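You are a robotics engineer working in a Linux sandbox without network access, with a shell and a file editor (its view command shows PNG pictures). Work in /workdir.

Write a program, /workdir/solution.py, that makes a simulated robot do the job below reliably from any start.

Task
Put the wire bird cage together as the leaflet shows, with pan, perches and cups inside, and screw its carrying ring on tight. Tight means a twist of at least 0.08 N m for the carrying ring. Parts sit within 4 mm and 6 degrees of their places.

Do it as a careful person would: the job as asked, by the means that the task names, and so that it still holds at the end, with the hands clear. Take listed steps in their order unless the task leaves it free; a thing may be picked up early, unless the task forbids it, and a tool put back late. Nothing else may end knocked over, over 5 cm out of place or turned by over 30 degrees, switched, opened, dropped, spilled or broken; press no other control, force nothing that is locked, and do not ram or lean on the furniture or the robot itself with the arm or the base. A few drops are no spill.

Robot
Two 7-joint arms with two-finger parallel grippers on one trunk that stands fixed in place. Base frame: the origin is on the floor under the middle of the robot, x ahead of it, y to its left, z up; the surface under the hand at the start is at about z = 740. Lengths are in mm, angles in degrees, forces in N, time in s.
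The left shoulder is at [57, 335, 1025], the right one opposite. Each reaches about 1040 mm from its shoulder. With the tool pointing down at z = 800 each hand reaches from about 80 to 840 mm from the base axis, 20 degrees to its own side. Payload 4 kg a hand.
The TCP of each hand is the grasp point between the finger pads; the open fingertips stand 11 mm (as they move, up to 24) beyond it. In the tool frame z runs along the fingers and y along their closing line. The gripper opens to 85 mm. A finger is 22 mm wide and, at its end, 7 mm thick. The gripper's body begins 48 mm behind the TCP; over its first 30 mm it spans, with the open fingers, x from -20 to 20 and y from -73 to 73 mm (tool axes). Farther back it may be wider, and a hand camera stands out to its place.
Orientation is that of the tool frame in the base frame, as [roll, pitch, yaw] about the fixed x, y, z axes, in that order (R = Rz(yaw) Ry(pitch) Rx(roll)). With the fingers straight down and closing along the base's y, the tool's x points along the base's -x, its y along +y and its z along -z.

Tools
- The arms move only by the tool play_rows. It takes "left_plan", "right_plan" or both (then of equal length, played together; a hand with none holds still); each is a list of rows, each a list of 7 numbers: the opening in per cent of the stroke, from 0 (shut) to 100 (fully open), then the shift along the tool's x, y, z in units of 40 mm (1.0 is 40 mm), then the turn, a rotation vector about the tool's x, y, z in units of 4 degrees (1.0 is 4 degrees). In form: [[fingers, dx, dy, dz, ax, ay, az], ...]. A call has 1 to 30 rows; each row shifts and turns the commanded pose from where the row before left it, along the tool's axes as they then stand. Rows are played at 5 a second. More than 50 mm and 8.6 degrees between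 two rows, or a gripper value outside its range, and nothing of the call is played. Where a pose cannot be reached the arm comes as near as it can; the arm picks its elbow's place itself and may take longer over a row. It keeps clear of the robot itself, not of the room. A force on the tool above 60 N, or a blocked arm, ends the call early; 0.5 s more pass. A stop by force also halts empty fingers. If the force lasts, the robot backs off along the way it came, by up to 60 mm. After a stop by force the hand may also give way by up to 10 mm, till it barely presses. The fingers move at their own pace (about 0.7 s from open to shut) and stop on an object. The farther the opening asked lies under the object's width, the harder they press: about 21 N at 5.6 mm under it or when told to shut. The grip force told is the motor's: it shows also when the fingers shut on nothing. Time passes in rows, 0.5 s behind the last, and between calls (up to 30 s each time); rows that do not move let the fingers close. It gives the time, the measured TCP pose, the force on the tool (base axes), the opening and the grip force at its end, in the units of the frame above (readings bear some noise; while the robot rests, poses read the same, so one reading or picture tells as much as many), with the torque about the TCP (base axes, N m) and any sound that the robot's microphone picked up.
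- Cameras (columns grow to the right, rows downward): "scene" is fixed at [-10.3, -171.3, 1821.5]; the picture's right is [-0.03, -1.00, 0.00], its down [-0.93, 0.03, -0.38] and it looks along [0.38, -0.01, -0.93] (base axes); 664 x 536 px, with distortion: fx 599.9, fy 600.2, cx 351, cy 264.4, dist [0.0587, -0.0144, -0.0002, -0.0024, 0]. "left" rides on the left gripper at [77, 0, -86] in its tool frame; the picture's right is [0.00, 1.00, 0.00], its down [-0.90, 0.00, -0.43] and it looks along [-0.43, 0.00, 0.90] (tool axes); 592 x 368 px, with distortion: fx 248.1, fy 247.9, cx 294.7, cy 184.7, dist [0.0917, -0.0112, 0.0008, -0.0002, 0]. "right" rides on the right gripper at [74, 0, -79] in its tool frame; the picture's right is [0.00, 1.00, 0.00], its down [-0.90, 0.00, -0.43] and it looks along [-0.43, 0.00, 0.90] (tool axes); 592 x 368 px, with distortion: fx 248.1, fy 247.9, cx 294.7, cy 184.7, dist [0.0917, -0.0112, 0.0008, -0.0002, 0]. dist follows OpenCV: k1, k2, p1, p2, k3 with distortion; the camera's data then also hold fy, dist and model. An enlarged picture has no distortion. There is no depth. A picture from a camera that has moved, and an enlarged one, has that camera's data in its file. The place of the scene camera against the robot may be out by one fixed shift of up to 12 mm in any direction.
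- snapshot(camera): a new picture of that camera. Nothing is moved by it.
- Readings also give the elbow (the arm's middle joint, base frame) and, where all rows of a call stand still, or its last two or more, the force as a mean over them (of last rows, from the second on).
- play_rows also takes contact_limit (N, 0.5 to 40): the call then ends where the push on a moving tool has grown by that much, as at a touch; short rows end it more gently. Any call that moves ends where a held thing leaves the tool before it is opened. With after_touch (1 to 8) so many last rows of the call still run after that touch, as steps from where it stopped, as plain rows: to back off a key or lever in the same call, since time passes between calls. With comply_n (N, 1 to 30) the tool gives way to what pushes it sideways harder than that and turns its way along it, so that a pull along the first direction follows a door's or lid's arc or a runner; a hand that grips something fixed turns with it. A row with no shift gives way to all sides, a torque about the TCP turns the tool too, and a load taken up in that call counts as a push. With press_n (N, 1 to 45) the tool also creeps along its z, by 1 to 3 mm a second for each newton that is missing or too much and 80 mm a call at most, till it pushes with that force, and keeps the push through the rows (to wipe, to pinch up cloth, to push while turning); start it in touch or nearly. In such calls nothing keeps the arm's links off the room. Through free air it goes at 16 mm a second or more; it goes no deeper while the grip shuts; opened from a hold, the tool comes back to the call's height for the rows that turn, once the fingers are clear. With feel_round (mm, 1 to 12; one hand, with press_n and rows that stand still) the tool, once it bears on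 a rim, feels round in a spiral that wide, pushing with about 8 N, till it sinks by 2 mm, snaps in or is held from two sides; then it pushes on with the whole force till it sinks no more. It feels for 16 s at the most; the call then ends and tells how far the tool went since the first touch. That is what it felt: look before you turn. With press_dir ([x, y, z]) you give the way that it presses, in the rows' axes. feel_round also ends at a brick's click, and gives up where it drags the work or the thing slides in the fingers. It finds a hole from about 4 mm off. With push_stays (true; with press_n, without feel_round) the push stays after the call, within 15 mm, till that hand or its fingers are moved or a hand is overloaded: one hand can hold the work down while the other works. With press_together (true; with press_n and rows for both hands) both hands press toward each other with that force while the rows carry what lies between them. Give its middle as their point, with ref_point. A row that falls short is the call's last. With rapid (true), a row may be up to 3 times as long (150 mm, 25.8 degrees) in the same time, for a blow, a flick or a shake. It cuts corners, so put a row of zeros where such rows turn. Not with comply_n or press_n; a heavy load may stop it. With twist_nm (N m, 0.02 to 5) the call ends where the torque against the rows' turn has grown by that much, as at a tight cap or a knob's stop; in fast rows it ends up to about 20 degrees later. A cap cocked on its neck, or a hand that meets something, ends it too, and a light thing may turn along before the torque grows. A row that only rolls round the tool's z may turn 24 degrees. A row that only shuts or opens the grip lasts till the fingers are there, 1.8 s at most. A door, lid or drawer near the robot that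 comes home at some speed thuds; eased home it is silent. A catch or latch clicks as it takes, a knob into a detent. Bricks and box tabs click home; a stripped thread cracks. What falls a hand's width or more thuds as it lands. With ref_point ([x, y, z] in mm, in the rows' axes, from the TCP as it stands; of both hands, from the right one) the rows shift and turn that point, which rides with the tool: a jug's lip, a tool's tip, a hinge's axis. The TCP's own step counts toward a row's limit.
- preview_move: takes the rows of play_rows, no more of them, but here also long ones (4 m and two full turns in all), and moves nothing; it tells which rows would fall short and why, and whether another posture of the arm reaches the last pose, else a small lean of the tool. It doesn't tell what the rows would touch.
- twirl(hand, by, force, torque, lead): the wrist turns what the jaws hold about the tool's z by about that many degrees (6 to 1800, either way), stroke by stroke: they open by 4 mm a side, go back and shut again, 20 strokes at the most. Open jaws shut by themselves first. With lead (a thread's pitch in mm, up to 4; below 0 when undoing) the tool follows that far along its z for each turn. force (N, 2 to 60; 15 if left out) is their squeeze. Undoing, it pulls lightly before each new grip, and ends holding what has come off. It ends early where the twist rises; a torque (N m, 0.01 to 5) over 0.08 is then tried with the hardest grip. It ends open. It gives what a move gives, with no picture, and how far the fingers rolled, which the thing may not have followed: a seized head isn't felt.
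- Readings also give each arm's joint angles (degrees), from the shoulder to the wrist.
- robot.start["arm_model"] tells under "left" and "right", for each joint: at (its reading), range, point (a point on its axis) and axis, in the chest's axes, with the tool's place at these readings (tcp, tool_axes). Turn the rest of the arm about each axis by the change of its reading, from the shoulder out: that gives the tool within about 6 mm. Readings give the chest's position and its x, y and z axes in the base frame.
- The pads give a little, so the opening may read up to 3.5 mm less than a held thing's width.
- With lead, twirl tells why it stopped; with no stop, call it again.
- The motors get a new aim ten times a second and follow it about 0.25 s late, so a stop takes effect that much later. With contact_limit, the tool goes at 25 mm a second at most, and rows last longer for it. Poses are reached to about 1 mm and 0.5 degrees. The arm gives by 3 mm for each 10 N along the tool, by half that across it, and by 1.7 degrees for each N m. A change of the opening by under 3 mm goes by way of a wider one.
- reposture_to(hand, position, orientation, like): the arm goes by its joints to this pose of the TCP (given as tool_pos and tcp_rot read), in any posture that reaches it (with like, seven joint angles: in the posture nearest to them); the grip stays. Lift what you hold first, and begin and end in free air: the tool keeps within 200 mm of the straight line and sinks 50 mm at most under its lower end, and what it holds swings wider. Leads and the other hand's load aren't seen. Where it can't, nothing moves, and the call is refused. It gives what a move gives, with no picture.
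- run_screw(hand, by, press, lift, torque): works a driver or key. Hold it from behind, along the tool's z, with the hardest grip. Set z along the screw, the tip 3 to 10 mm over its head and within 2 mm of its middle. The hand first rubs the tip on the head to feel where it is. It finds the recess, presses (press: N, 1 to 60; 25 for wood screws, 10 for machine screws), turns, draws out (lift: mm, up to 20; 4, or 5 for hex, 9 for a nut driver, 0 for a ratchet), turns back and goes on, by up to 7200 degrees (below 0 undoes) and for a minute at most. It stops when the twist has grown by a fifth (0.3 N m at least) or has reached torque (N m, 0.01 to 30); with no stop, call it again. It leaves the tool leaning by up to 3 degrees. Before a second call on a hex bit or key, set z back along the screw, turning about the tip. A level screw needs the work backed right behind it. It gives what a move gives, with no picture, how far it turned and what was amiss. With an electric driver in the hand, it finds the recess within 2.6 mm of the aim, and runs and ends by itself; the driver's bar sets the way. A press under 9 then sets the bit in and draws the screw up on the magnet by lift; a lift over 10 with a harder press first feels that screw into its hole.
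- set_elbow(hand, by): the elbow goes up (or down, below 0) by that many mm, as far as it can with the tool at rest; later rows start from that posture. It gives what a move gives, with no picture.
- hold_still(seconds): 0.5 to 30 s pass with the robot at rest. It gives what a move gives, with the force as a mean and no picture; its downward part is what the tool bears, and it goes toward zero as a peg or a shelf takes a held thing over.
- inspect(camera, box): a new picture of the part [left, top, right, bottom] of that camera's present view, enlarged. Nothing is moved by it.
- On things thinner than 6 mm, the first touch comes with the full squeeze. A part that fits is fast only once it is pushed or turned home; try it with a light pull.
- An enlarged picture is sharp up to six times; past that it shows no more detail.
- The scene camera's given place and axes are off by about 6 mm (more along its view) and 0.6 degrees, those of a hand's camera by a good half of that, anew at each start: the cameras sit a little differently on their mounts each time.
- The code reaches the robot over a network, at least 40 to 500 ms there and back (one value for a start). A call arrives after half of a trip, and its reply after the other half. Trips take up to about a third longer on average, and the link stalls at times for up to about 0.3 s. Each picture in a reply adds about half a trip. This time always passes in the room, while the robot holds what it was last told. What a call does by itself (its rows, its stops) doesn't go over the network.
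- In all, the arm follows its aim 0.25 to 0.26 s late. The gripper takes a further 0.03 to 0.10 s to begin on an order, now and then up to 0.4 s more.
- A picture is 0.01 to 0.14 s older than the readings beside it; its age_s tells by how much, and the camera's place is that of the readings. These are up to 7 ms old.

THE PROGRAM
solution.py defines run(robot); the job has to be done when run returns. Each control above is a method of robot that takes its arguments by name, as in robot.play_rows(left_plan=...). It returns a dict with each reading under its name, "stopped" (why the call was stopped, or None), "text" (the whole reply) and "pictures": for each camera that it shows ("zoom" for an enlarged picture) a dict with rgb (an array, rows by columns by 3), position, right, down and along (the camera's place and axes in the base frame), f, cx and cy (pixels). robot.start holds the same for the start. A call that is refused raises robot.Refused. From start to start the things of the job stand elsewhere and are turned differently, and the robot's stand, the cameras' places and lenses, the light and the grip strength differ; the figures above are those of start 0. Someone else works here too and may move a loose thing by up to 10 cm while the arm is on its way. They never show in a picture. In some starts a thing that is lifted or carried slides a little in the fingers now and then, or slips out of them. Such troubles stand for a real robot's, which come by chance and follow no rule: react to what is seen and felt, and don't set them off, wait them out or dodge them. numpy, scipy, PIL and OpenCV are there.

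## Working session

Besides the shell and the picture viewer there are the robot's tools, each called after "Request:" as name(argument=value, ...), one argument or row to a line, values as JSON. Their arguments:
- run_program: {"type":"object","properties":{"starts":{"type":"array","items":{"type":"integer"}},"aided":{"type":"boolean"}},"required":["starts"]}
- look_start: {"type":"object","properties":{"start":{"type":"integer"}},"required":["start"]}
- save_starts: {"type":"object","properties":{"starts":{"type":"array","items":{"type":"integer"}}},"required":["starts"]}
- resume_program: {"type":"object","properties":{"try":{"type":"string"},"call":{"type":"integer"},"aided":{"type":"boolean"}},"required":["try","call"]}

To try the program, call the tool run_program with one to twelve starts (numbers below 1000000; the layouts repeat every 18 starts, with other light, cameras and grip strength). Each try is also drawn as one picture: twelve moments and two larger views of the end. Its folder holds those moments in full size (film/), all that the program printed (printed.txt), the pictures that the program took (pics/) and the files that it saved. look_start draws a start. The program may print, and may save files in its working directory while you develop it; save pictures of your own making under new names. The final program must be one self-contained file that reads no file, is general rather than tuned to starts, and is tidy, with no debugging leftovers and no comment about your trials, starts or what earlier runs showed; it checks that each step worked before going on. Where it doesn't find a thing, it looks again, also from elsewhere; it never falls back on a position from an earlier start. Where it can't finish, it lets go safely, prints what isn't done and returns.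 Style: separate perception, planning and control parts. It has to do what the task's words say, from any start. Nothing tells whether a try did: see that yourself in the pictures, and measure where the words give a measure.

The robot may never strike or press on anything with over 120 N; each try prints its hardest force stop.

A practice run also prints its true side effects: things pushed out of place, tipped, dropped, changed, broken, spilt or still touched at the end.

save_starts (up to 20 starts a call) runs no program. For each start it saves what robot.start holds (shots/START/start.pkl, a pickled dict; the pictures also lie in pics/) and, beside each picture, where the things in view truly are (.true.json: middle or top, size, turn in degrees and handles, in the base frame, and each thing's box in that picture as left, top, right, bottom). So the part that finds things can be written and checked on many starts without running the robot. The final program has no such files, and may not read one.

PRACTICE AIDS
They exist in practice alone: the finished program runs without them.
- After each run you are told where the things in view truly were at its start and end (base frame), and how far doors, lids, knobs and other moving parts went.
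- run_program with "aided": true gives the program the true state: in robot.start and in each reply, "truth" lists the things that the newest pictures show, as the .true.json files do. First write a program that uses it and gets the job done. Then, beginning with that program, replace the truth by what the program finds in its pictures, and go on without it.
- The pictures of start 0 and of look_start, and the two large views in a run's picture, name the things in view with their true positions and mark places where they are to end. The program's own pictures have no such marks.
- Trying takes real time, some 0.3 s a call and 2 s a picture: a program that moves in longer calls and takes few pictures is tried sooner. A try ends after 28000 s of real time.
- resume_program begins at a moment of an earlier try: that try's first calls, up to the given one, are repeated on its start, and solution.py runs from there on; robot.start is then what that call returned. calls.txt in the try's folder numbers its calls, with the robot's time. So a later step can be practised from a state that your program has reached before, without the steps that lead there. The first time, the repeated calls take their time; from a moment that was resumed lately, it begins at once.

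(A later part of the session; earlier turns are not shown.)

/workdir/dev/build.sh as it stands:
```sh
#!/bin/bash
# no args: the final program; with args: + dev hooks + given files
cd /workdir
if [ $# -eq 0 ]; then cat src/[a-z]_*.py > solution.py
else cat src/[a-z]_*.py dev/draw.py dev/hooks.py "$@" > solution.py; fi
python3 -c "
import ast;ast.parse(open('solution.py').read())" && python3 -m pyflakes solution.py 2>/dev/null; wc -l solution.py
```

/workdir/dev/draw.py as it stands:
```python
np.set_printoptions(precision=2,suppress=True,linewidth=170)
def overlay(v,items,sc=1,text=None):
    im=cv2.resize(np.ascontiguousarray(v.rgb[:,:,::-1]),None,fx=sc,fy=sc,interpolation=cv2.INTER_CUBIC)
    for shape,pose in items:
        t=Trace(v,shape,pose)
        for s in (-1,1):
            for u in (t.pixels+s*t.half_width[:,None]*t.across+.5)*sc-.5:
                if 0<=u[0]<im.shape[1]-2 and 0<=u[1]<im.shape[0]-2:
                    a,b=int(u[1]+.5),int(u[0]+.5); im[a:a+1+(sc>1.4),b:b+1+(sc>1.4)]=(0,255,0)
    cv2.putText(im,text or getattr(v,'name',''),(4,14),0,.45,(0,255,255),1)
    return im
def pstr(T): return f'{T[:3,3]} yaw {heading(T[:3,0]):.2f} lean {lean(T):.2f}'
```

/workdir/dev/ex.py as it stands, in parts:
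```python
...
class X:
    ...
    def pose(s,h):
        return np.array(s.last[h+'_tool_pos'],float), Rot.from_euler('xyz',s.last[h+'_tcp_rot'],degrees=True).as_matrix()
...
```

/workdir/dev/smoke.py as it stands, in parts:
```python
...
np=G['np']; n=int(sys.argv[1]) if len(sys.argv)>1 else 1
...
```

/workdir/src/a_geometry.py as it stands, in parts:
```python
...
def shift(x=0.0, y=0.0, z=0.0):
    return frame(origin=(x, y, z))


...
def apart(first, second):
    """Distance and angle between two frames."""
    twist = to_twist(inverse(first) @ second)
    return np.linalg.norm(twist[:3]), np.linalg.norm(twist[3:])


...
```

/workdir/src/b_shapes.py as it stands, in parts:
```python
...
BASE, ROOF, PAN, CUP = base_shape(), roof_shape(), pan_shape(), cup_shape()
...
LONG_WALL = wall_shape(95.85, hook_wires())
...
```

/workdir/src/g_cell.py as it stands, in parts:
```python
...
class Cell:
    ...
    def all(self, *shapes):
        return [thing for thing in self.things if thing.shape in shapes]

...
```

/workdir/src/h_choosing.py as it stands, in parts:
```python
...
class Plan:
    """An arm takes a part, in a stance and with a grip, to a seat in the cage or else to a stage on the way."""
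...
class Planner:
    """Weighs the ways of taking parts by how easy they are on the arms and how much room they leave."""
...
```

```bash
cd /workdir; cat > dev/x_force.py <<'PYEOF'
_seatings = Planner.seatings
def _no_direct_pan(self, recipe, part, pose, arms, more=()):
    if part.shape is PAN and pose is part.pose and not getattr(self, "staged", False):
        self.staged = True
        return [Plan(np.inf, recipe, part)]
    return _seatings(self, recipe, part, pose, arms, more)
Planner.seatings = _no_direct_pan
_roof = roof_recipe
def roof_recipe():
    r = _roof(); r.grips = r.grips[12:]; return r
_in_reach = Planner.walls_in_reach
def _forced(self):
    base = self.cell.base
    if sum(w.seat is not None for w in self.cell.all(LONG_WALL)) == 1 and base.pose[0, 3] > 525 and not getattr(self, "hauled", False):
        self.hauled = True
        if apart(base.first, base.pose)[0] < 25: base.first = shift(-45, 8) @ base.pose
        return False
    return _in_reach(self)
Planner.walls_in_reach = _forced
PYEOF
dev/build.sh dev/w.py dev/x_force.py; python3 dev/smoke.py 1; grep -E "^(## plan|!!)" /tmp/smoke/log.txt | cut -c1-170; python3 dev/smoke.py 17
```

```text
2440 solution.py
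Setback: the base had to be drawn back within reach.
smoke ended 392 calls 551 s
## plan pan right grip H0 cost 3.36 from [ 377. -385.  749.] yaw -90.00 lean 0.00 to [ 377. -385.  749.] yaw -60.00 lean 0.00
## plan pan right grip 1 cost 1.14 from [ 377. -385.  749.] yaw -60.00 lean 0.00 to [ 0.  0. 14.] yaw 180.00 lean 0.00
## plan long wall left grip 2 cost 0.83 from [525.24 216.04 749.  ] yaw -95.00 lean 5.00 to [  0. -70.  14.] yaw 0.00 lean 0.00
## plan base right grip H8 cost 0.28 from [ 532. -153.  740.] yaw -174.00 lean 0.00 to [ 487. -145.  740.] yaw -174.00 lean 0.00
!! Setback: the base had to be drawn back within reach.
## plan long wall left grip 6 cost 1.71 from [595.07 209.93 749.  ] yaw -95.00 lean 5.00 to [ 0. 70. 14.] yaw 180.00 lean 0.00
## plan ringed wall left grip 5 cost 0.64 from [430.2  224.35 749.  ] yaw -95.00 lean 5.00 to [100.  -0.  14.] yaw 90.00 lean 0.00
## plan door wall right grip 1 cost 1.20 from [355.49 230.89 749.  ] yaw -95.00 lean 5.00 to [-100.    0.   14.] yaw -90.00 lean 0.00
## plan perch right grip 0 cost 1.48 from [381.03 121.25 764.  ] yaw -95.00 lean 90.00 to [-40.   0. 105.] yaw 0.00 lean 90.00
## plan perch right grip 0 cost 1.47 from [377.28  78.41 764.  ] yaw -95.00 lean 90.00 to [ 40.   0. 105.] yaw 0.00 lean 90.00
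## plan cup right grip 0 cost 0.09 from [ 342. -618.  740.] yaw -104.00 lean 0.00 to [77.3 30.  99. ] yaw 0.00 lean 0.00
## plan cup right grip 0 cost 0.17 from [ 365. -529.  749.] yaw -165.00 lean 0.00 to [ 77.3 -30.   99. ] yaw 0.00 lean 0.00
## plan roof right grip 5 cost 2.65 from [ 550.  -395.   748.5] yaw -90.00 lean 0.00 to [  0.   0. 148.] yaw 180.00 lean 0.00
## plan carrying ring right grip 0 cost 0.22 from [ 651.  -609.   740.4] yaw 167.00 lean 0.00 to [  0.   0. 224.] yaw 30.00 lean 0.00
Setback: the base had to be drawn back within reach.
smoke ended 419 calls 604 s
```

Request:
run_program(
  starts=[179,161,148,151,171,163,167,178],
)

```text
start 179: the program ran to its end; ended at 929 s after 553 calls; force stops 0; side effects: none; picture: runs/044_start179/film.png
truly, at the start (base frame, mm): cage base middle [568.0, -164.0, 818.0], turned -88.0 degrees; tin pan middle [427.0, -435.0, 758.0], turned -90.0 degrees; cage roof middle [600.0, -445.0, 791.0], turned -90.0 degrees; long cage wall middle [650.0, 163.0, 819.0], turned -88.0 degrees; long cage wall middle [580.0, 160.0, 819.0], turned -88.0 degrees; ringed cage wall middle [502.0, 158.0, 817.0], turned -88.0 degrees; cage door wall middle [406.0, 155.0, 819.0], turned -88.0 degrees; wooden perch middle [440.0, 49.0, 764.0], turned -88.0 degrees; blue feed cup middle [623.0, -664.0, 756.0], turned -63.0 degrees; wooden perch middle [441.0, 6.0, 764.0], turned -88.0 degrees; blue feed cup middle [404.0, -249.0, 756.0], turned 29.0 degrees; carrying ring middle [433.0, -649.0, 765.0], turned -37.0 degrees; parts board middle [517.0, 124.0, 755.0], turned -88.0 degrees
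truly, at the end (base frame, mm): cage base middle [523.0, -155.0, 818.0], turned -87.0 degrees; tin pan middle [524.0, -158.0, 763.0], turned -85.0 degrees; cage roof middle [523.0, -156.0, 930.0], turned -87.0 degrees; long cage wall middle [458.0, -159.0, 824.0], turned -87.0 degrees; long cage wall middle [589.0, -152.0, 824.0], turned 93.0 degrees; ringed cage wall middle [519.0, -75.0, 824.0], turned -177.0 degrees; cage door wall middle [528.0, -255.0, 824.0], turned 3.0 degrees; wooden perch middle [521.0, -116.0, 846.0], turned -87.0 degrees; blue feed cup middle [489.0, -79.0, 855.0], turned 3.0 degrees; wooden perch middle [526.0, -195.0, 846.0], turned -87.0 degrees; blue feed cup middle [550.0, -76.0, 855.0], turned -178.0 degrees; carrying ring middle [523.0, -156.0, 989.0], turned 108.0 degrees; parts board middle [525.0, -470.0, 744.0], turned -90.0 degrees
Setback: the base had to be drawn back within reach.
Setback: the right hand has met something.
Setback: the cup cannot be got at.
Setback: the cup cannot be got at.

start 161: the program ran to its end; ended at 849 s after 521 calls; force stops 0; side effects: none; picture: runs/044_start161/film.png
truly, at the start (base frame, mm): cage base middle [568.0, -165.0, 818.0], turned -88.0 degrees; tin pan middle [427.0, -435.0, 758.0], turned -90.0 degrees; cage roof middle [600.0, -445.0, 791.0], turned -90.0 degrees; long cage wall middle [650.0, 162.0, 819.0], turned -88.0 degrees; long cage wall middle [580.0, 160.0, 819.0], turned -88.0 degrees; ringed cage wall middle [502.0, 158.0, 817.0], turned -88.0 degrees; cage door wall middle [406.0, 155.0, 819.0], turned -88.0 degrees; wooden perch middle [440.0, 49.0, 764.0], turned -88.0 degrees; blue feed cup middle [623.0, -664.0, 756.0],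 turned -63.0 degrees; wooden perch middle [441.0, 6.0, 764.0], turned -88.0 degrees; blue feed cup middle [404.0, -249.0, 756.0], turned 29.0 degrees; carrying ring middle [432.0, -649.0, 765.0], turned -37.0 degrees; parts board middle [518.0, 123.0, 755.0], turned -88.0 degrees; parts board middle [525.0, -470.0, 744.0], turned -90.0 degrees
truly, at the end (base frame, mm): cage base middle [524.0, -157.0, 818.0], turned -87.0 degrees; tin pan middle [525.0, -156.0, 763.0], turned -87.0 degrees; cage roof middle [524.0, -157.0, 930.0], turned -88.0 degrees; long cage wall middle [459.0, -160.0, 824.0], turned -87.0 degrees; long cage wall middle [590.0, -153.0, 824.0], turned 93.0 degrees; ringed cage wall middle [521.0, -77.0, 824.0], turned -177.0 degrees; cage door wall middle [529.0, -257.0, 824.0], turned 3.0 degrees; wooden perch middle [522.0, -117.0, 846.0], turned -87.0 degrees; blue feed cup middle [491.0, -82.0, 855.0], turned -5.0 degrees; wooden perch middle [528.0, -197.0, 846.0], turned -87.0 degrees; blue feed cup middle [551.0, -79.0, 855.0], turned -178.0 degrees; carrying ring middle [524.0, -157.0, 989.0], turned 107.0 degrees; parts board middle [525.0, -470.0, 744.0], turned -90.0 degrees
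Setback: the pan is not between the fingers.
Setback: the base had to be drawn back within reach.
Setback: the cup cannot be got at.
Setback: the cup cannot be got at.

start 148: the program ran to its end; ended at 1203 s after 639 calls; force stops 0; side effects: none; picture: runs/044_start148/film.png
truly, at the start (base frame, mm): cage base middle [543.0, -194.0, 818.0], turned -174.0 degrees; tin pan middle [330.0, -371.0, 758.0], turned 91.0 degrees; cage roof middle [632.0, -503.0, 791.0], turned 169.0 degrees; long cage wall middle [609.0, 117.0, 819.0], turned -99.0 degrees; long cage wall middle [540.0, 127.0, 819.0], turned -99.0 degrees; ringed cage wall middle [463.0, 139.0, 817.0], turned -99.0 degrees; cage door wall middle [368.0, 153.0, 819.0], turned -99.0 degrees; wooden perch middle [382.0, 43.0, 764.0], turned -99.0 degrees; blue feed cup middle [289.0, -600.0, 757.0], turned 91.0 degrees; wooden perch middle [376.0, 0.0, 764.0], turned -99.0 degrees; blue feed cup middle [602.0, -697.0, 756.0], turned -79.0 degrees; carrying ring middle [388.0, -723.0, 765.0], turned 158.0 degrees; parts board middle [472.0, 102.0, 755.0], turned -99.0 degrees; parts board middle [475.0, -470.0, 744.0], turned -90.0 degrees; leaflet middle [817.0, -132.0, 873.0], turned -91.0 degrees
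truly, at the end (base frame, mm): cage base middle [499.0, -187.0, 818.0], turned -174.0 degrees; tin pan middle [499.0, -188.0, 763.0], turned 5.0 degrees; cage roof middle [498.0, -187.0, 930.0], turned -175.0 degrees; long cage wall middle [493.0, -121.0, 824.0], turned -174.0 degrees; long cage wall middle [505.0, -252.0, 824.0], turned 6.0 degrees; ringed cage wall middle [419.0, -195.0, 824.0], turned -84.0 degrees; cage door wall middle [598.0, -178.0, 824.0], turned 96.0 degrees; wooden perch middle [539.0, -183.0, 846.0], turned -175.0 degrees; blue feed cup middle [419.0, -165.0, 855.0], turned -3.0 degrees; wooden perch middle [459.0, -189.0, 846.0], turned -175.0 degrees; blue feed cup middle [426.0, -225.0, 855.0], turned -32.0 degrees; carrying ring middle [498.0, -187.0, 989.0], turned -69.0 degrees; parts board middle [475.0, -470.0, 744.0], turned -90.0 degrees
Setback: the pan has slipped out of the fingers.
Setback: the base had to be drawn back within reach.
Setback: the carrying ring has slipped out of the fingers.
Setback: the carrying ring has slipped out of the fingers.
Setback: the carrying ring has slipped out of the fingers.

start 151: the program ran to its end; ended at 796 s after 476 calls; force stops 0; side effects: none; picture: runs/044_start151/film.png
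truly, at the start (base frame, mm): cage base middle [380.0, -169.0, 818.0], turned -163.0 degrees; tin pan middle [351.0, -429.0, 758.0], turned -90.0 degrees; cage roof middle [524.0, -440.0, 791.0], turned -90.0 degrees; long cage wall middle [576.0, 152.0, 819.0], turned -95.0 degrees; long cage wall middle [506.0, 158.0, 819.0], turned -95.0 degrees; ringed cage wall middle [428.0, 165.0, 817.0], turned -95.0 degrees; cage door wall middle [333.0, 173.0, 819.0], turned -95.0 degrees; wooden perch middle [354.0, 64.0, 764.0], turned -95.0 degrees; blue feed cup middle [380.0, -574.0, 765.0], turned -91.0 degrees; wooden perch middle [350.0, 21.0, 764.0], turned -95.0 degrees; blue feed cup middle [442.0, -687.0, 756.0], turned 127.0 degrees; carrying ring middle [435.0, -647.0, 756.0], turned 28.0 degrees; leaflet middle [769.0, -205.0, 873.0], turned -89.0 degrees; parts board middle [449.0, -464.0, 744.0], turned -90.0 degrees; parts board middle [440.0, 129.0, 755.0], turned -95.0 degrees
truly, at the end (base frame, mm): cage base middle [381.0, -168.0, 818.0], turned -163.0 degrees; tin pan middle [380.0, -168.0, 763.0], turned 17.0 degrees; cage roof middle [381.0, -168.0, 930.0], turned 17.0 degrees; long cage wall middle [361.0, -105.0, 824.0], turned -163.0 degrees; long cage wall middle [400.0, -231.0, 824.0], turned 17.0 degrees; ringed cage wall middle [304.0, -192.0, 824.0], turned -73.0 degrees; cage door wall middle [476.0, -139.0, 824.0], turned 107.0 degrees; wooden perch middle [419.0, -156.0, 846.0], turned -163.0 degrees; blue feed cup middle [317.0, -221.0, 855.0], turned -27.0 degrees; wooden perch middle [343.0, -180.0, 846.0], turned -163.0 degrees; blue feed cup middle [299.0, -162.0, 855.0], turned -147.0 degrees; carrying ring middle [381.0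, -168.0, 989.0], turned -58.0 degrees; parts board middle [449.0, -464.0, 744.0], turned -90.0 degrees

start 171: the program ran to its end; ended at 1022 s after 534 calls; force stops 0; side effects: none; picture: runs/044_start171/film.png
truly, at the start (base frame, mm): cage base middle [540.0, -184.0, 818.0], turned 83.0 degrees; tin pan middle [379.0, -445.0, 758.0], turned -91.0 degrees; cage roof middle [552.0, -459.0, 791.0], turned -91.0 degrees; long cage wall middle [623.0, 141.0, 819.0], turned -95.0 degrees; long cage wall middle [553.0, 147.0, 819.0], turned -95.0 degrees; ringed cage wall middle [475.0, 153.0, 817.0], turned -95.0 degrees; cage door wall middle [380.0, 161.0, 819.0], turned -95.0 degrees; wooden perch middle [401.0, 51.0, 764.0], turned -95.0 degrees; blue feed cup middle [282.0, -580.0, 757.0], turned -123.0 degrees; wooden perch middle [398.0, 9.0, 764.0], turned -95.0 degrees; blue feed cup middle [349.0, -680.0, 756.0], turned 152.0 degrees; carrying ring middle [536.0, -623.0, 774.0], turned -177.0 degrees; parts board middle [487.0, 117.0, 755.0], turned -95.0 degrees; parts board middle [476.0, -482.0, 744.0], turned -91.0 degrees; leaflet middle [825.0, -177.0, 873.0], turned -90.0 degrees
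truly, at the end (base frame, mm): cage base middle [496.0, -177.0, 818.0], turned 83.0 degrees; tin pan middle [496.0, -177.0, 763.0], turned -97.0 degrees; cage roof middle [496.0, -177.0, 930.0], turned -97.0 degrees; long cage wall middle [430.0, -169.0, 824.0], turned -97.0 degrees; long cage wall middle [562.0, -185.0, 824.0], turned 83.0 degrees; ringed cage wall middle [505.0, -98.0, 824.0], turned 173.0 degrees; cage door wall middle [484.0, -277.0, 824.0], turned -7.0 degrees; wooden perch middle [501.0, -138.0, 846.0], turned -97.0 degrees; blue feed cup middle [475.0, -97.0, 855.0], turned 21.0 degrees; wooden perch middle [491.0, -217.0, 846.0], turned -97.0 degrees; blue feed cup middle [535.0, -104.0, 855.0], turned -132.0 degrees; carrying ring middle [496.0, -177.0, 989.0], turned -67.0 degrees; parts board middle [476.0, -482.0, 744.0], turned -91.0 degrees
Setback: the pan has slipped out of the fingers.
Setback: the base had to be drawn back within reach.

start 163: the program ran to its end; ended at 767 s after 455 calls; force stops 0; side effects: none; picture: runs/044_start163/film.png
truly, at the start (base frame, mm): cage base middle [532.0, -153.0, 818.0], turned -174.0 degrees; tin pan middle [377.0, -385.0, 758.0], turned -90.0 degrees; cage roof middle [550.0, -395.0, 791.0], turned -90.0 degrees; long cage wall middle [604.0, 208.0, 819.0], turned -95.0 degrees; long cage wall middle [534.0, 214.0, 819.0], turned -95.0 degrees; ringed cage wall middle [457.0, 222.0, 817.0], turned -95.0 degrees; cage door wall middle [361.0, 231.0, 819.0], turned -95.0 degrees; wooden perch middle [381.0, 121.0, 764.0], turned -95.0 degrees; blue feed cup middle [341.0, -618.0, 756.0], turned -104.0 degrees; wooden perch middle [377.0, 78.0, 764.0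], turned -95.0 degrees; blue feed cup middle [365.0, -529.0, 765.0], turned -165.0 degrees; carrying ring middle [651.0, -609.0, 765.0], turned 166.0 degrees; parts board middle [467.0, 185.0, 755.0], turned -95.0 degrees; leaflet middle [795.0, -148.0, 873.0], turned -89.0 degrees; parts board middle [475.0, -420.0, 744.0], turned -90.0 degrees
truly, at the end (base frame, mm): cage base middle [488.0, -146.0, 818.0], turned -174.0 degrees; tin pan middle [487.0, -147.0, 763.0], turned 8.0 degrees; cage roof middle [487.0, -147.0, 930.0], turned 6.0 degrees; long cage wall middle [496.0, -212.0, 824.0], turned 7.0 degrees; long cage wall middle [480.0, -81.0, 824.0], turned -173.0 degrees; ringed cage wall middle [408.0, -156.0, 824.0], turned -84.0 degrees; cage door wall middle [587.0, -135.0, 824.0], turned 96.0 degrees; wooden perch middle [527.0, -141.0, 846.0], turned -173.0 degrees; blue feed cup middle [415.0, -186.0, 855.0], turned -38.0 degrees; wooden perch middle [448.0, -150.0, 846.0], turned -173.0 degrees; blue feed cup middle [409.0, -126.0, 855.0], turned -106.0 degrees; carrying ring middle [487.0, -147.0, 989.0], turned -70.0 degrees; parts board middle [475.0, -420.0, 744.0], turned -90.0 degrees
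Setback: the base had to be drawn back within reach.

start 167: the program ran to its end; ended at 905 s after 501 calls; force stops 0; side effects: none; picture: runs/044_start167/film.png
truly, at the start (base frame, mm): cage base middle [579.0, -26.0, 818.0], turned 179.0 degrees; tin pan middle [419.0, -378.0, 758.0], turned -86.0 degrees; cage roof middle [593.0, -376.0, 791.0], turned -86.0 degrees; long cage wall middle [652.0, 283.0, 819.0], turned -87.0 degrees; long cage wall middle [582.0, 280.0, 819.0], turned -87.0 degrees; ringed cage wall middle [504.0, 276.0, 817.0], turned -87.0 degrees; cage door wall middle [408.0, 271.0, 819.0], turned -87.0 degrees; wooden perch middle [444.0, 166.0, 764.0], turned -87.0 degrees; blue feed cup middle [518.0, -616.0, 756.0], turned -161.0 degrees; wooden perch middle [446.0, 123.0, 764.0], turned -87.0 degrees; blue feed cup middle [699.0, -592.0, 756.0], turned 70.0 degrees; carrying ring middle [546.0, -547.0, 774.0], turned -105.0 degrees; parts board middle [520.0, 242.0, 755.0], turned -87.0 degrees; leaflet middle [823.0, -43.0, 873.0], turned -87.0 degrees; parts board middle [519.0, -406.0, 744.0], turned -86.0 degrees
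truly, at the end (base frame, mm): cage base middle [535.0, -18.0, 818.0], turned 179.0 degrees; tin pan middle [535.0, -17.0, 763.0], turned -1.0 degrees; cage roof middle [536.0, -17.0, 930.0], turned -1.0 degrees; long cage wall middle [535.0, -84.0, 824.0], turned -1.0 degrees; long cage wall middle [536.0, 48.0, 824.0], turned 179.0 degrees; ringed cage wall middle [455.0, -17.0, 824.0], turned -91.0 degrees; cage door wall middle [635.0, -20.0, 824.0], turned 89.0 degrees; wooden perch middle [495.0, -17.0, 846.0], turned 179.0 degrees; blue feed cup middle [459.0, 13.0, 855.0], turned -75.0 degrees; wooden perch middle [575.0, -19.0, 846.0], turned 179.0 degrees; blue feed cup middle [458.0, -47.0, 855.0], turned 127.0 degrees; carrying ring middle [536.0, -17.0, 989.0], turned -62.0 degrees; parts board middle [519.0, -406.0, 744.0], turned -86.0 degrees
Setback: the base had to be drawn back within reach.

start 178: the program ran to its end; ended at 781 s after 464 calls; force stops 0; side effects: none; picture: runs/044_start178/film.png
truly, at the start (base frame, mm): cage base middle [461.0, -170.0, 818.0], turned -90.0 degrees; tin pan middle [328.0, -378.0, 758.0], turned -177.0 degrees; cage roof middle [519.0, -426.0, 791.0], turned -89.0 degrees; long cage wall middle [565.0, 156.0, 819.0], turned -95.0 degrees; long cage wall middle [495.0, 162.0, 819.0], turned -95.0 degrees; ringed cage wall middle [418.0, 169.0, 817.0], turned -95.0 degrees; cage door wall middle [322.0, 177.0, 819.0], turned -95.0 degrees; wooden perch middle [343.0, 68.0, 764.0], turned -95.0 degrees; blue feed cup middle [264.0, -584.0, 757.0], turned -107.0 degrees; wooden perch middle [340.0, 25.0, 764.0], turned -95.0 degrees; blue feed cup middle [316.0, -656.0,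 756.0], turned 84.0 degrees; carrying ring middle [494.0, -698.0, 765.0], turned -4.0 degrees; parts board middle [429.0, 133.0, 755.0], turned -95.0 degrees; leaflet middle [745.0, -138.0, 873.0], turned -88.0 degrees; parts board middle [445.0, -453.0, 744.0], turned -89.0 degrees
truly, at the end (base frame, mm): cage base middle [461.0, -170.0, 818.0], turned -90.0 degrees; tin pan middle [461.0, -169.0, 763.0], turned -90.0 degrees; cage roof middle [461.0, -170.0, 930.0], turned -90.0 degrees; long cage wall middle [395.0, -170.0, 824.0], turned -90.0 degrees; long cage wall middle [527.0, -169.0, 824.0], turned 90.0 degrees; ringed cage wall middle [461.0, -250.0, 824.0], turned 0.0 degrees; cage door wall middle [461.0, -70.0, 824.0], turned -180.0 degrees; wooden perch middle [461.0, -130.0, 846.0], turned -90.0 degrees; blue feed cup middle [432.0, -246.0, 855.0], turned -4.0 degrees; wooden perch middle [461.0, -210.0, 846.0], turned -90.0 degrees; blue feed cup middle [492.0, -246.0, 855.0], turned 145.0 degrees; carrying ring middle [461.0, -170.0, 989.0], turned 104.0 degrees; parts board middle [445.0, -453.0, 744.0], turned -89.0 degrees
Setback: the pan lies where no hand can take it to its place.
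```

```bash
cd /workdir; grep -n -B14 -A2 "cannot be got at\|has met something" runs/044_start179/log.txt | cut -c1-260 | head -70; grep "^## plan cup" runs/044_start179/log.txt runs/044_start161/log.txt | cut -c1-200
```

```text
558-  fit 108 BASE q=0.70 n=600 [ 523.96 -155.75  741.84] yaw 93.20 lean 0.44 moved [ 0.45 -0.14 -1.11 -0.11 -0.26  0.06] ['v089_c345r']
559-  fit 109 CUP q=0.75 n=536 [488.64 -79.39 840.47] yaw -86.80 lean 0.14 moved [-0.76 -0.26 -0.02 -0.56  0.16 -0.  ] ['v088_c344r', 'v089_c345r']
560-## DONE call 345 t 518.4 real 594
561->> choose  cpu 59
562-## plan cup right grip 0 cost 3.61 from [ 403.43 -249.17  741.98] yaw -7.88 lean 0.46 to [ 77.3 -30.   99. ] yaw 180.00 lean 0.00
563->> pick cpu 59
564-346  preview_move {'right_plan': 14}   every row is in reach
565-347 523.1 play_rows {'right_plan': 14}  r [401.7, -248.1, 842.2] [179.9, 0.4, 141.7] F[0.4, -0.9, -0.1] M[0.02, 0.01, -0.01] gap 56.0 J[-20, 33, -47, 120, 37, 42, 91]  right joints allow a turn about the tool's z of: [360.0, -120.0]
566-348  inspect {'camera': 'right', 'box': [215, 129, 371, 225]}   
567-  fit 110 CUP q=0.84 n=368 [ 404.11 -249.62  739.51] yaw -37.88 lean 0.38 moved [ 0.79  0.07 -2.47  0.07  0.06  0.  ] ['v090_c348r']
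568-349 524.8 play_rows {'right_plan': 4, 'comply_n': 30.0}  r [404.3, -248.1, 811.9] [179.9, 0.7, 142.1] F[-1.7, -0.4, 4.8] M[0.07, -0.29, -0.08] gap 56.0 J[-17, 36, -42, 122, 42, 37, 87]  right joints allow a turn about the tool's z of: [360.0, -110.0]
569-350 525.6 play_rows {'right_plan': 1, 'comply_n': 30.0}  r [404.6, -249.0, 811.5] [179.9, 1.1, 142.4] F[0.2, 2.0, 6.4] M[-0.28, -0.29, 0.06] gap 56.0 J[-16, 36, -42, 122, 42, 37, 87]  right joints allow a turn about the tool's z of: [360.0, -110.0]
570-351 526.4 play_rows {'right_plan': 1, 'comply_n': 30.0}  r [403.9, -248.9, 811.9] [-179.8, 0.7, 142.4] F[-2.1, 0.2, 8.5] M[-0.16, -0.48, 0.05] gap 56.0 J[-17, 36, -42, 122, 42, 38, 88]  right joints allow a turn about the tool's z of: [360.0, -110.0]
571-352 527.2 play_rows {'right_plan': 1, 'comply_n': 30.0}  r [404.4, -248.9, 811.6] [180.0, 1.0, 142.4] F[-1.1, 1.4, 11.5] M[-0.26, -0.61, 0.01] gap 56.0 J[-16, 36, -42, 122, 42, 37, 87]  right joints allow a turn about the tool's z of: [360.0, -110.0]
572:!! Setback: the right hand has met something.
573->> recover cpu 60
574-353 529.3 play_rows {'right_plan': 7, 'comply_n': 30.0}  r [404.9, -251.0, 912.5] [-179.7, -0.3, 141.9] F[0.3, -0.7, -0.5] M[0.0, 0.0, -0.03] gap 56.0 J[-28, 26, -55, 113, 27, 54, 101]  right joints allow a turn about the tool's z of: [360.0, -120.0]
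575->> choose  cpu 60
576-## plan cup left grip 0 cost 5.49 from [ 404.11 -249.62  739.51] yaw -37.88 lean 0.38 to [ 77.3 -30.   99. ] yaw 0.00 lean 0.00
577->> pick cpu 60
578-354  preview_move {'right_plan': 24}   every row is in reach
579-355 535.3 play_rows {'right_plan': 24}  r [481.3, -500.1, 1140.1] [-180.0, 0.4, 0.1] F[0.3, 1.1, -0.7] M[0.0, -0.05, 0.02] gap 56.0 J[-36, 22, -24, 64, 9, 96, 15]  right joints allow a turn about the tool's z of: [200.0, -190.0]
580-356  preview_move {'left_plan': 17}   every row is in reach
581-357 542.4 play_rows {'left_plan': 30}  l [377.7, -247.9, 868.8] [-179.9, 0.2, 142.2] F[-0.1, 0.2, 0.0] M[-0.01, 0.01, -0.03] gap 56.3 J[52, 60, -27, 46, 23, 78, 146]  left joints allow a turn about the tool's z of: [30.0, -350.0]
582-358 543.8 play_rows {'left_plan': 3}  l [402.1, -248.5, 839.6] [-179.8, 0.2, 142.3] F[-0.5, 0.6, 0.4] M[-0.02, 0.03, 0.0] gap 56.3 J[51, 63, -26, 44, 24, 77, 148]  left joints allow a turn about the tool's z of: [30.0, -350.0]
583-359  inspect {'camera': 'left', 'box': [216, 131, 372, 228]}   
584-  fit 111 CUP q=0.87 n=375 [ 405.06 -249.74  739.3 ] yaw -37.87 lean 0.31 moved [ 0.83  0.48 -0.21  0.09  0.05  0.  ] ['v091_c359l']
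585-360 545.5 play_rows {'left_plan': 4, 'comply_n': 30.0}  l [403.8, -249.7, 811.8] [-180.0, 0.3, 142.2] F[0.5, -1.8, 1.7] M[0.14, -0.06, -0.1] gap 56.3 J[51, 65, -26, 45, 24, 74, 148]  left joints allow a turn about the tool's z of: [30.0, -350.0]
586-361 546.3 play_rows {'left_plan': 1, 'comply_n': 30.0}  l [404.3, -249.8, 811.3] [179.8, 0.7, 142.1] F[-1.6, -1.4, 2.7] M[0.02, -0.26, -0.09] gap 56.3 J[51, 65, -26, 45, 25, 73, 148]  left joints allow a turn about the tool's z of: [30.0, -350.0]
587-362 547.2 play_rows {'left_plan': 1, 'comply_n': 30.0}  l [404.6, -250.2, 810.9] [179.8, 0.9, 142.1] F[-2.3, -0.6, 4.4] M[0.0, -0.34, -0.04] gap 56.3 J[51, 65, -26, 45, 25, 73, 148]  left joints allow a turn about the tool's z of: [30.0, -350.0]
588-363 548.2 play_rows {'left_plan': 5, 'comply_n': 30.0, 'contact_limit': 4}  l [405.0, -250.4, 810.1] [179.6, 1.4, 142.1] F[-0.4, 0.4, 0.3] M[-0.02, -0.07, 0.0] gap 56.3 J[51, 64, -26, 46, 25, 72, 147] STOP stopped in row 2 (left hand): the force on the too
589:!! Setback: the cup cannot be got at.
590->> recover cpu 60
591-364 550.4 play_rows {'left_plan': 8, 'comply_n': 30.0}  l [405.3, -250.7, 935.9] [179.9, 1.3, 142.1] F[-0.8, -0.3, 0.2] M[0.0, 0.0, 0.01] gap 56.3 J[53, 60, -27, 33, 24, 90, 151]  left joints allow a turn about the tool's z of: [30.0, -340.0]
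--
611-  fit 114 CUP q=0.89 n=463 [ 403.27 -248.72  741.42] yaw -9.90 lean 0.24 moved [-0.02  0.23 -1.74 -0.13 -0.2  -0.  ] ['v094_c375r', 'v095_c378r']
612-  fit 115 CUP q=0.54 n=474 [ 400.58 -229.38  751.49] yaw 5.84 lean 60.87 moved [-0.8  -0.38  2.08 -4.18  3.53  0.01] ['v094_c375r', 'v095_c378r']
613-  fit 116 CUP q=0.49 n=485 [ 397.11 -229.62  753.56] yaw 17.44 lean 65.35 moved [ 1.73 -2.69 -1.45  0.29 -3.89 -0.01] ['v094_c375r', 'v095_c378r']
614-  fit 117 CUP q=0.49 n=464 [ 407.76 -225.3   750.77] yaw -12.37 lean 63.12 moved [-2.59  0.97 -0.39 -1.97  4.55  0.01] ['v094_c375r', 'v095_c378r']
615->> choose  cpu 63
616-## plan cup right grip 0 cost 4.91 from [ 403.27 -248.75  741.46] yaw -6.05 lean 0.25 to [ 77.3 -30.   99. ] yaw 180.00 lean 0.00
617->> pick cpu 64
618-379  preview_move {'right_plan': 15}   every row is in reach
619-380 581.2 play_rows {'right_plan': 30}  r [402.1, -248.7, 843.9] [-179.6, -0.1, 144.2] F[0.3, 0.5, 0.3] M[-0.01, -0.02, 0.05] gap 56.2 J[-24, 36, -53, 119, 40, 46, 90]  right joints allow a turn about the tool's z of: [360.0, -110.0]
620-381 582.5 set_elbow {'hand': 'right', 'by': 22.755558895280274}  r [401.8, -249.1, 843.5] [-179.6, -0.1, 144.2] F[0.7, 0.2, 0.1] M[0.02, 0.0, 0.02] gap 56.2 J[-18, 31, -42, 120, 32, 41, 99]  
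621-382  inspect {'camera': 'right', 'box': [219, 128, 372, 224]}   
622-  fit 118 CUP q=0.88 n=373 [ 404.19 -248.67  741.69] yaw -36.05 lean 0.33 moved [ 0.7   0.6   0.23 -0.02 -0.08  0.  ] ['v096_c382r']
623-383 584.2 play_rows {'right_plan': 4, 'comply_n': 30.0}  r [404.4, -248.7, 812.7] [-179.8, 0.3, 144.1] F[0.3, -0.2, 0.4] M[-0.05, 0.02, -0.01] gap 56.2 J[-14, 34, -38, 121, 36, 36, 94]  right joints allow a turn about the tool's z of: [360.0, -110.0]
624-384 585.1 play_rows {'right_plan': 5, 'comply_n': 30.0, 'contact_limit': 4}  r [404.9, -248.7, 812.2] [180.0, 0.6, 144.2] F[0.1, -0.2, 0.1] M[-0.04, 0.05, 0.01] gap 56.2 J[-14, 34, -37, 122, 37, 36, 94] STOP stopped in row 2 (right hand): the force on the 
625:!! Setback: the cup cannot be got at.
626->> recover cpu 64
627-385 587.0 play_rows {'right_plan': 6, 'comply_n': 30.0}  r [404.7, -248.7, 897.2] [-179.9, 0.4, 144.1] F[0.8, 0.5, 0.1] M[-0.01, 0.04, -0.01] gap 56.2 J[-22, 25, -48, 115, 25, 50, 105]  right joints allow a turn about the tool's z of: [360.0, -120.0]
runs/044_start179/log.txt:## plan cup right grip 0 cost 0.22 from [ 623.32 -664.1   740.83] yaw -3.62 lean 0.06 to [77.3 30.  99. ] yaw 180.00 lean 0.00
runs/044_start179/log.txt:## plan cup right grip 0 cost 3.61 from [ 403.43 -249.17  741.98] yaw -7.88 lean 0.46 to [ 77.3 -30.   99. ] yaw 180.00 lean 0.00
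runs/044_start179/log.txt:## plan cup left grip 0 cost 5.49 from [ 404.11 -249.62  739.51] yaw -37.88 lean 0.38 to [ 77.3 -30.   99. ] yaw 0.00 lean 0.00
runs/044_start179/log.txt:## plan cup right grip 0 cost 4.91 from [ 403.27 -248.75  741.46] yaw -6.05 lean 0.25 to [ 77.3 -30.   99. ] yaw 180.00 lean 0.00
runs/044_start179/log.txt:## plan cup right grip H1 cost 3.23 from [ 404.16 -248.34  742.07] yaw 1.24 lean 0.46 to [ 427.6  -435.91  751.57] yaw 60.00 lean 0.00
runs/044_start179/log.txt:## plan cup right grip 0 cost 2.01 from [ 427.8  -435.7   751.57] yaw 59.89 lean 0.21 to [ 77.3 -30.   99. ] yaw 180.00 lean 0.00
runs/044_start161/log.txt:## plan cup right grip 0 cost 0.24 from [ 622.61 -664.02  741.72] yaw 4.06 lean 0.21 to [77.3 30.  99. ] yaw 0.00 lean 0.00
runs/044_start161/log.txt:## plan cup right grip 0 cost 3.59 from [ 403.59 -248.87  741.76] yaw -7.11 lean 0.23 to [ 77.3 -30.   99. ] yaw 180.00 lean 0.00
runs/044_start161/log.txt:## plan cup right grip 0 cost 3.97 from [ 403.44 -249.03  742.24] yaw -37.11 lean 0.22 to [ 77.3 -30.   99. ] yaw 180.00 lean 0.00
runs/044_start161/log.txt:## plan cup right grip H1 cost 2.23 from [ 403.51 -248.84  741.48] yaw 0.99 lean 0.55 to [ 427.15 -485.53  749.68] yaw 60.00 lean 0.00
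runs/044_start161/log.txt:## plan cup right grip 0 cost 0.90 from [ 427.77 -484.97  749.68] yaw 60.29 lean 0.41 to [ 77.3 -30.   99. ] yaw 0.00 lean 0.00
```

```bash
cd /workdir; grep -n -B12 -A1 "pan is not between" runs/044_start161/log.txt | cut -c1-250; for s in 148 171; do echo == $s; grep -n -B7 "pan has slipped" runs/044_start$s/log.txt | cut -c1-330; done;  grep -E "^(## (plan pan|lower|off)|!!)" runs/044_start179/log.txt | head -8 | cut -c1-200
```

```text
121-## thing cup [ 622.61 -664.02  741.72] yaw 4.06 lean 0.21
122-## thing carrying ring [ 432.29 -649.24  742.02] yaw -36.40 lean 0.20
123->> choose  cpu 30
124-## plan pan right grip H0 cost 2.46 from [ 426.95 -435.53  749.3 ] yaw 90.23 lean 1.09 to [ 427.15 -485.53  749.68] yaw -120.00 lean 0.00
125->> pick cpu 31
126-61  preview_move {'right_plan': 6}   every row is in reach
127-62 101.4 play_rows {'right_plan': 6}  r [429.6, -525.1, 840.3] [179.4, 1.0, 0.5] F[0.8, 0.1, 0.6] M[0.01, 0.0, -0.03] gap 28.2 J[-30, 31, -4, 108, 4, 42, 24]  right joints allow a turn about the tool's z of: [260.0, -210.0]
128-63  inspect {'camera': 'right', 'box': [0, 67, 335, 276]}   
129-  fit 36 PAN q=0.88 n=278 [ 428.1  -435.74  751.28] yaw -89.91 lean 1.63 moved [ 0.24  1.11  2.   -0.59  0.06 -0.14] ['v026_c63r']
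130-64 103.0 play_rows {'right_plan': 4, 'comply_n': 30.0}  r [429.2, -524.7, 808.9] [179.9, 1.3, 0.0] F[-0.1, -0.6, 0.0] M[0.01, -0.01, 0.0] gap 28.2 J[-30, 34, -3, 109, 4, 37, 24]  right joints allow a turn about the tool's z of: [260.0, -210.0]
131-65 104.8 play_rows {'right_plan': 5, 'comply_n': 30.0, 'contact_limit': 4}  r [429.1, -525.3, 780.7] [179.9, 1.4, 0.0] F[-0.1, 0.2, 0.0] M[-0.03, -0.02, 0.03] gap 28.2 J[-30, 38, -3, 110, 4, 33, 23]  right joints allow a turn about the tool's z o
132-66 105.9 play_rows {'right_plan': 1}  r [429.2, -525.3, 780.9] [179.9, 1.3, 0.0] F[-0.6, 0.0, 0.3] M[0.01, -0.02, 0.0] gap 0.0 J[-30, 38, -3, 110, 4, 33, 23]  right joints allow a turn about the tool's z of: [260.0, -210.0]
133:!! Setback: the pan is not between the fingers.
134->> recover cpu 31
== 148
155-83 153.9 play_rows {'right_plan': 4, 'comply_n': 30.0}  r [384.5, -345.6, 808.0] [180.0, 1.0, 87.2] F[-0.2, 0.0, -0.2] M[0.01, 0.0, 0.01] gap 28.2 J[-15, 28, -17, 127, 20, 27, 69]  right joints allow a turn about the tool's z of: [340.0, -160.0]
156-84 155.8 play_rows {'right_plan': 5, 'comply_n': 30.0, 'contact_limit': 4}  r [385.3, -345.7, 780.0] [180.0, 1.0, 87.3] F[0.5, -0.1, 0.5] M[0.0, -0.03, 0.01] gap 28.2 J[-12, 32, -14, 128, 23, 22, 66]  right joints allow a turn about the tool's z of: [340.0, -160.0]
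157-85 157.2 play_rows {'right_plan': 1}  r [385.4, -345.7, 780.1] [179.9, 1.0, 87.2] F[0.9, 0.0, -0.3] M[0.04, 0.0, 0.0] gap 2.7 J[-12, 32, -14, 128, 23, 22, 66]  right joints allow a turn about the tool's z of: [340.0, -160.0]
158-86 159.0 play_rows {'right_plan': 5, 'comply_n': 30.0}  r [385.7, -346.0, 825.2] [179.9, 1.1, 87.2] F[0.5, 0.4, -1.4] M[-0.04, -0.11, 0.01] gap 2.7 J[-17, 26, -19, 126, 19, 31, 70]  right joints allow a turn about the tool's z of: [340.0, -160.0]
159->> set_in cpu 31
160-87  preview_move {'right_plan': 19}   every row is in reach
161-88 164.4 play_rows {'right_plan': 19}  r [527.7, -257.2, 948.6] [179.6, -0.3, 5.9] F[-1.1, 0.4, 0.3] M[0.02, -0.01, 0.0] gap 0.0 J[3, 28, -10, 90, 5, 63, -8]  right joints allow a turn about the tool's z of: [230.0, -230.0]
162:!! Setback: the pan has slipped out of the fingers.
== 171
158-78 137.3 play_rows {'right_plan': 4, 'comply_n': 30.0}  r [437.4, -516.5, 808.2] [179.9, 0.2, 90.5] F[-0.3, 0.7, 0.9] M[0.02, 0.01, 0.01] gap 27.8 J[-42, 37, -23, 109, 23, 38, 96]  right joints allow a turn about the tool's z of: [350.0, -120.0]
159-79 139.3 play_rows {'right_plan': 5, 'comply_n': 30.0, 'contact_limit': 4}  r [437.2, -516.0, 780.1] [179.9, 0.2, 90.5] F[-0.5, 0.1, 0.4] M[-0.02, -0.01, -0.02] gap 27.8 J[-41, 40, -21, 111, 25, 34, 94]  right joints allow a turn about the tool's z of: [350.0, -120.0]
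160-80 140.8 play_rows {'right_plan': 1}  r [437.0, -515.9, 780.2] [179.9, 0.2, 90.5] F[0.0, -0.5, -0.1] M[0.0, -0.03, 0.03] gap 2.6 J[-41, 40, -21, 111, 25, 34, 94]  right joints allow a turn about the tool's z of: [350.0, -120.0]
161-81 142.7 play_rows {'right_plan': 5, 'comply_n': 30.0}  r [436.7, -516.6, 825.5] [179.8, 0.3, 90.5] F[-1.0, 0.2, -1.4] M[-0.01, -0.05, -0.03] gap 2.6 J[-43, 35, -24, 109, 22, 40, 97]  right joints allow a turn about the tool's z of: [350.0, -120.0]
162->> set_in cpu 33
163-82  preview_move {'right_plan': 15}   every row is in reach
164-83 146.2 play_rows {'right_plan': 15}  r [416.7, -374.2, 955.2] [179.6, 0.4, 90.8] F[-0.6, 0.5, 0.5] M[-0.08, -0.04, 0.0] gap 0.3 J[-34, 16, -33, 109, 11, 58, 87] STOP stopped in row 9 (right hand): the held thing left the tool; the commanded pose is now the measured one right joints allow a turn about the tool's z of: [280.
165:!! Setback: the pan has slipped out of the fingers.
## plan pan right grip H0 cost 1.89 from [ 427.6  -435.91  751.57] yaw 90.33 lean 1.45 to [ 427.89 -485.91  751.61] yaw -120.00 lean 0.00
## plan pan right grip 0 cost 0.55 from [ 428.23 -485.9   751.61] yaw -120.06 lean 0.52 to [ 0.  0. 14.] yaw 180.00 lean 0.00
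## lower True [-0.05 -0.18 -0.72  0.14 -0.03  0.07] [-1.8 -0.6  3.1]
## off_middle [-3.47 -0.49 -0.  ]
## off_middle [-0.36  2.28 -0.  ]
## lower True [ 0.6   0.03  0.82  0.15  0.05 -0.06] [-0.2 -1.3  3.3]
!! Setback: the base had to be drawn back within reach.
## lower True [-1.2  -0.55 -0.14 -0.11  0.02 -0.03] [0.1 0.3 4.1]
```

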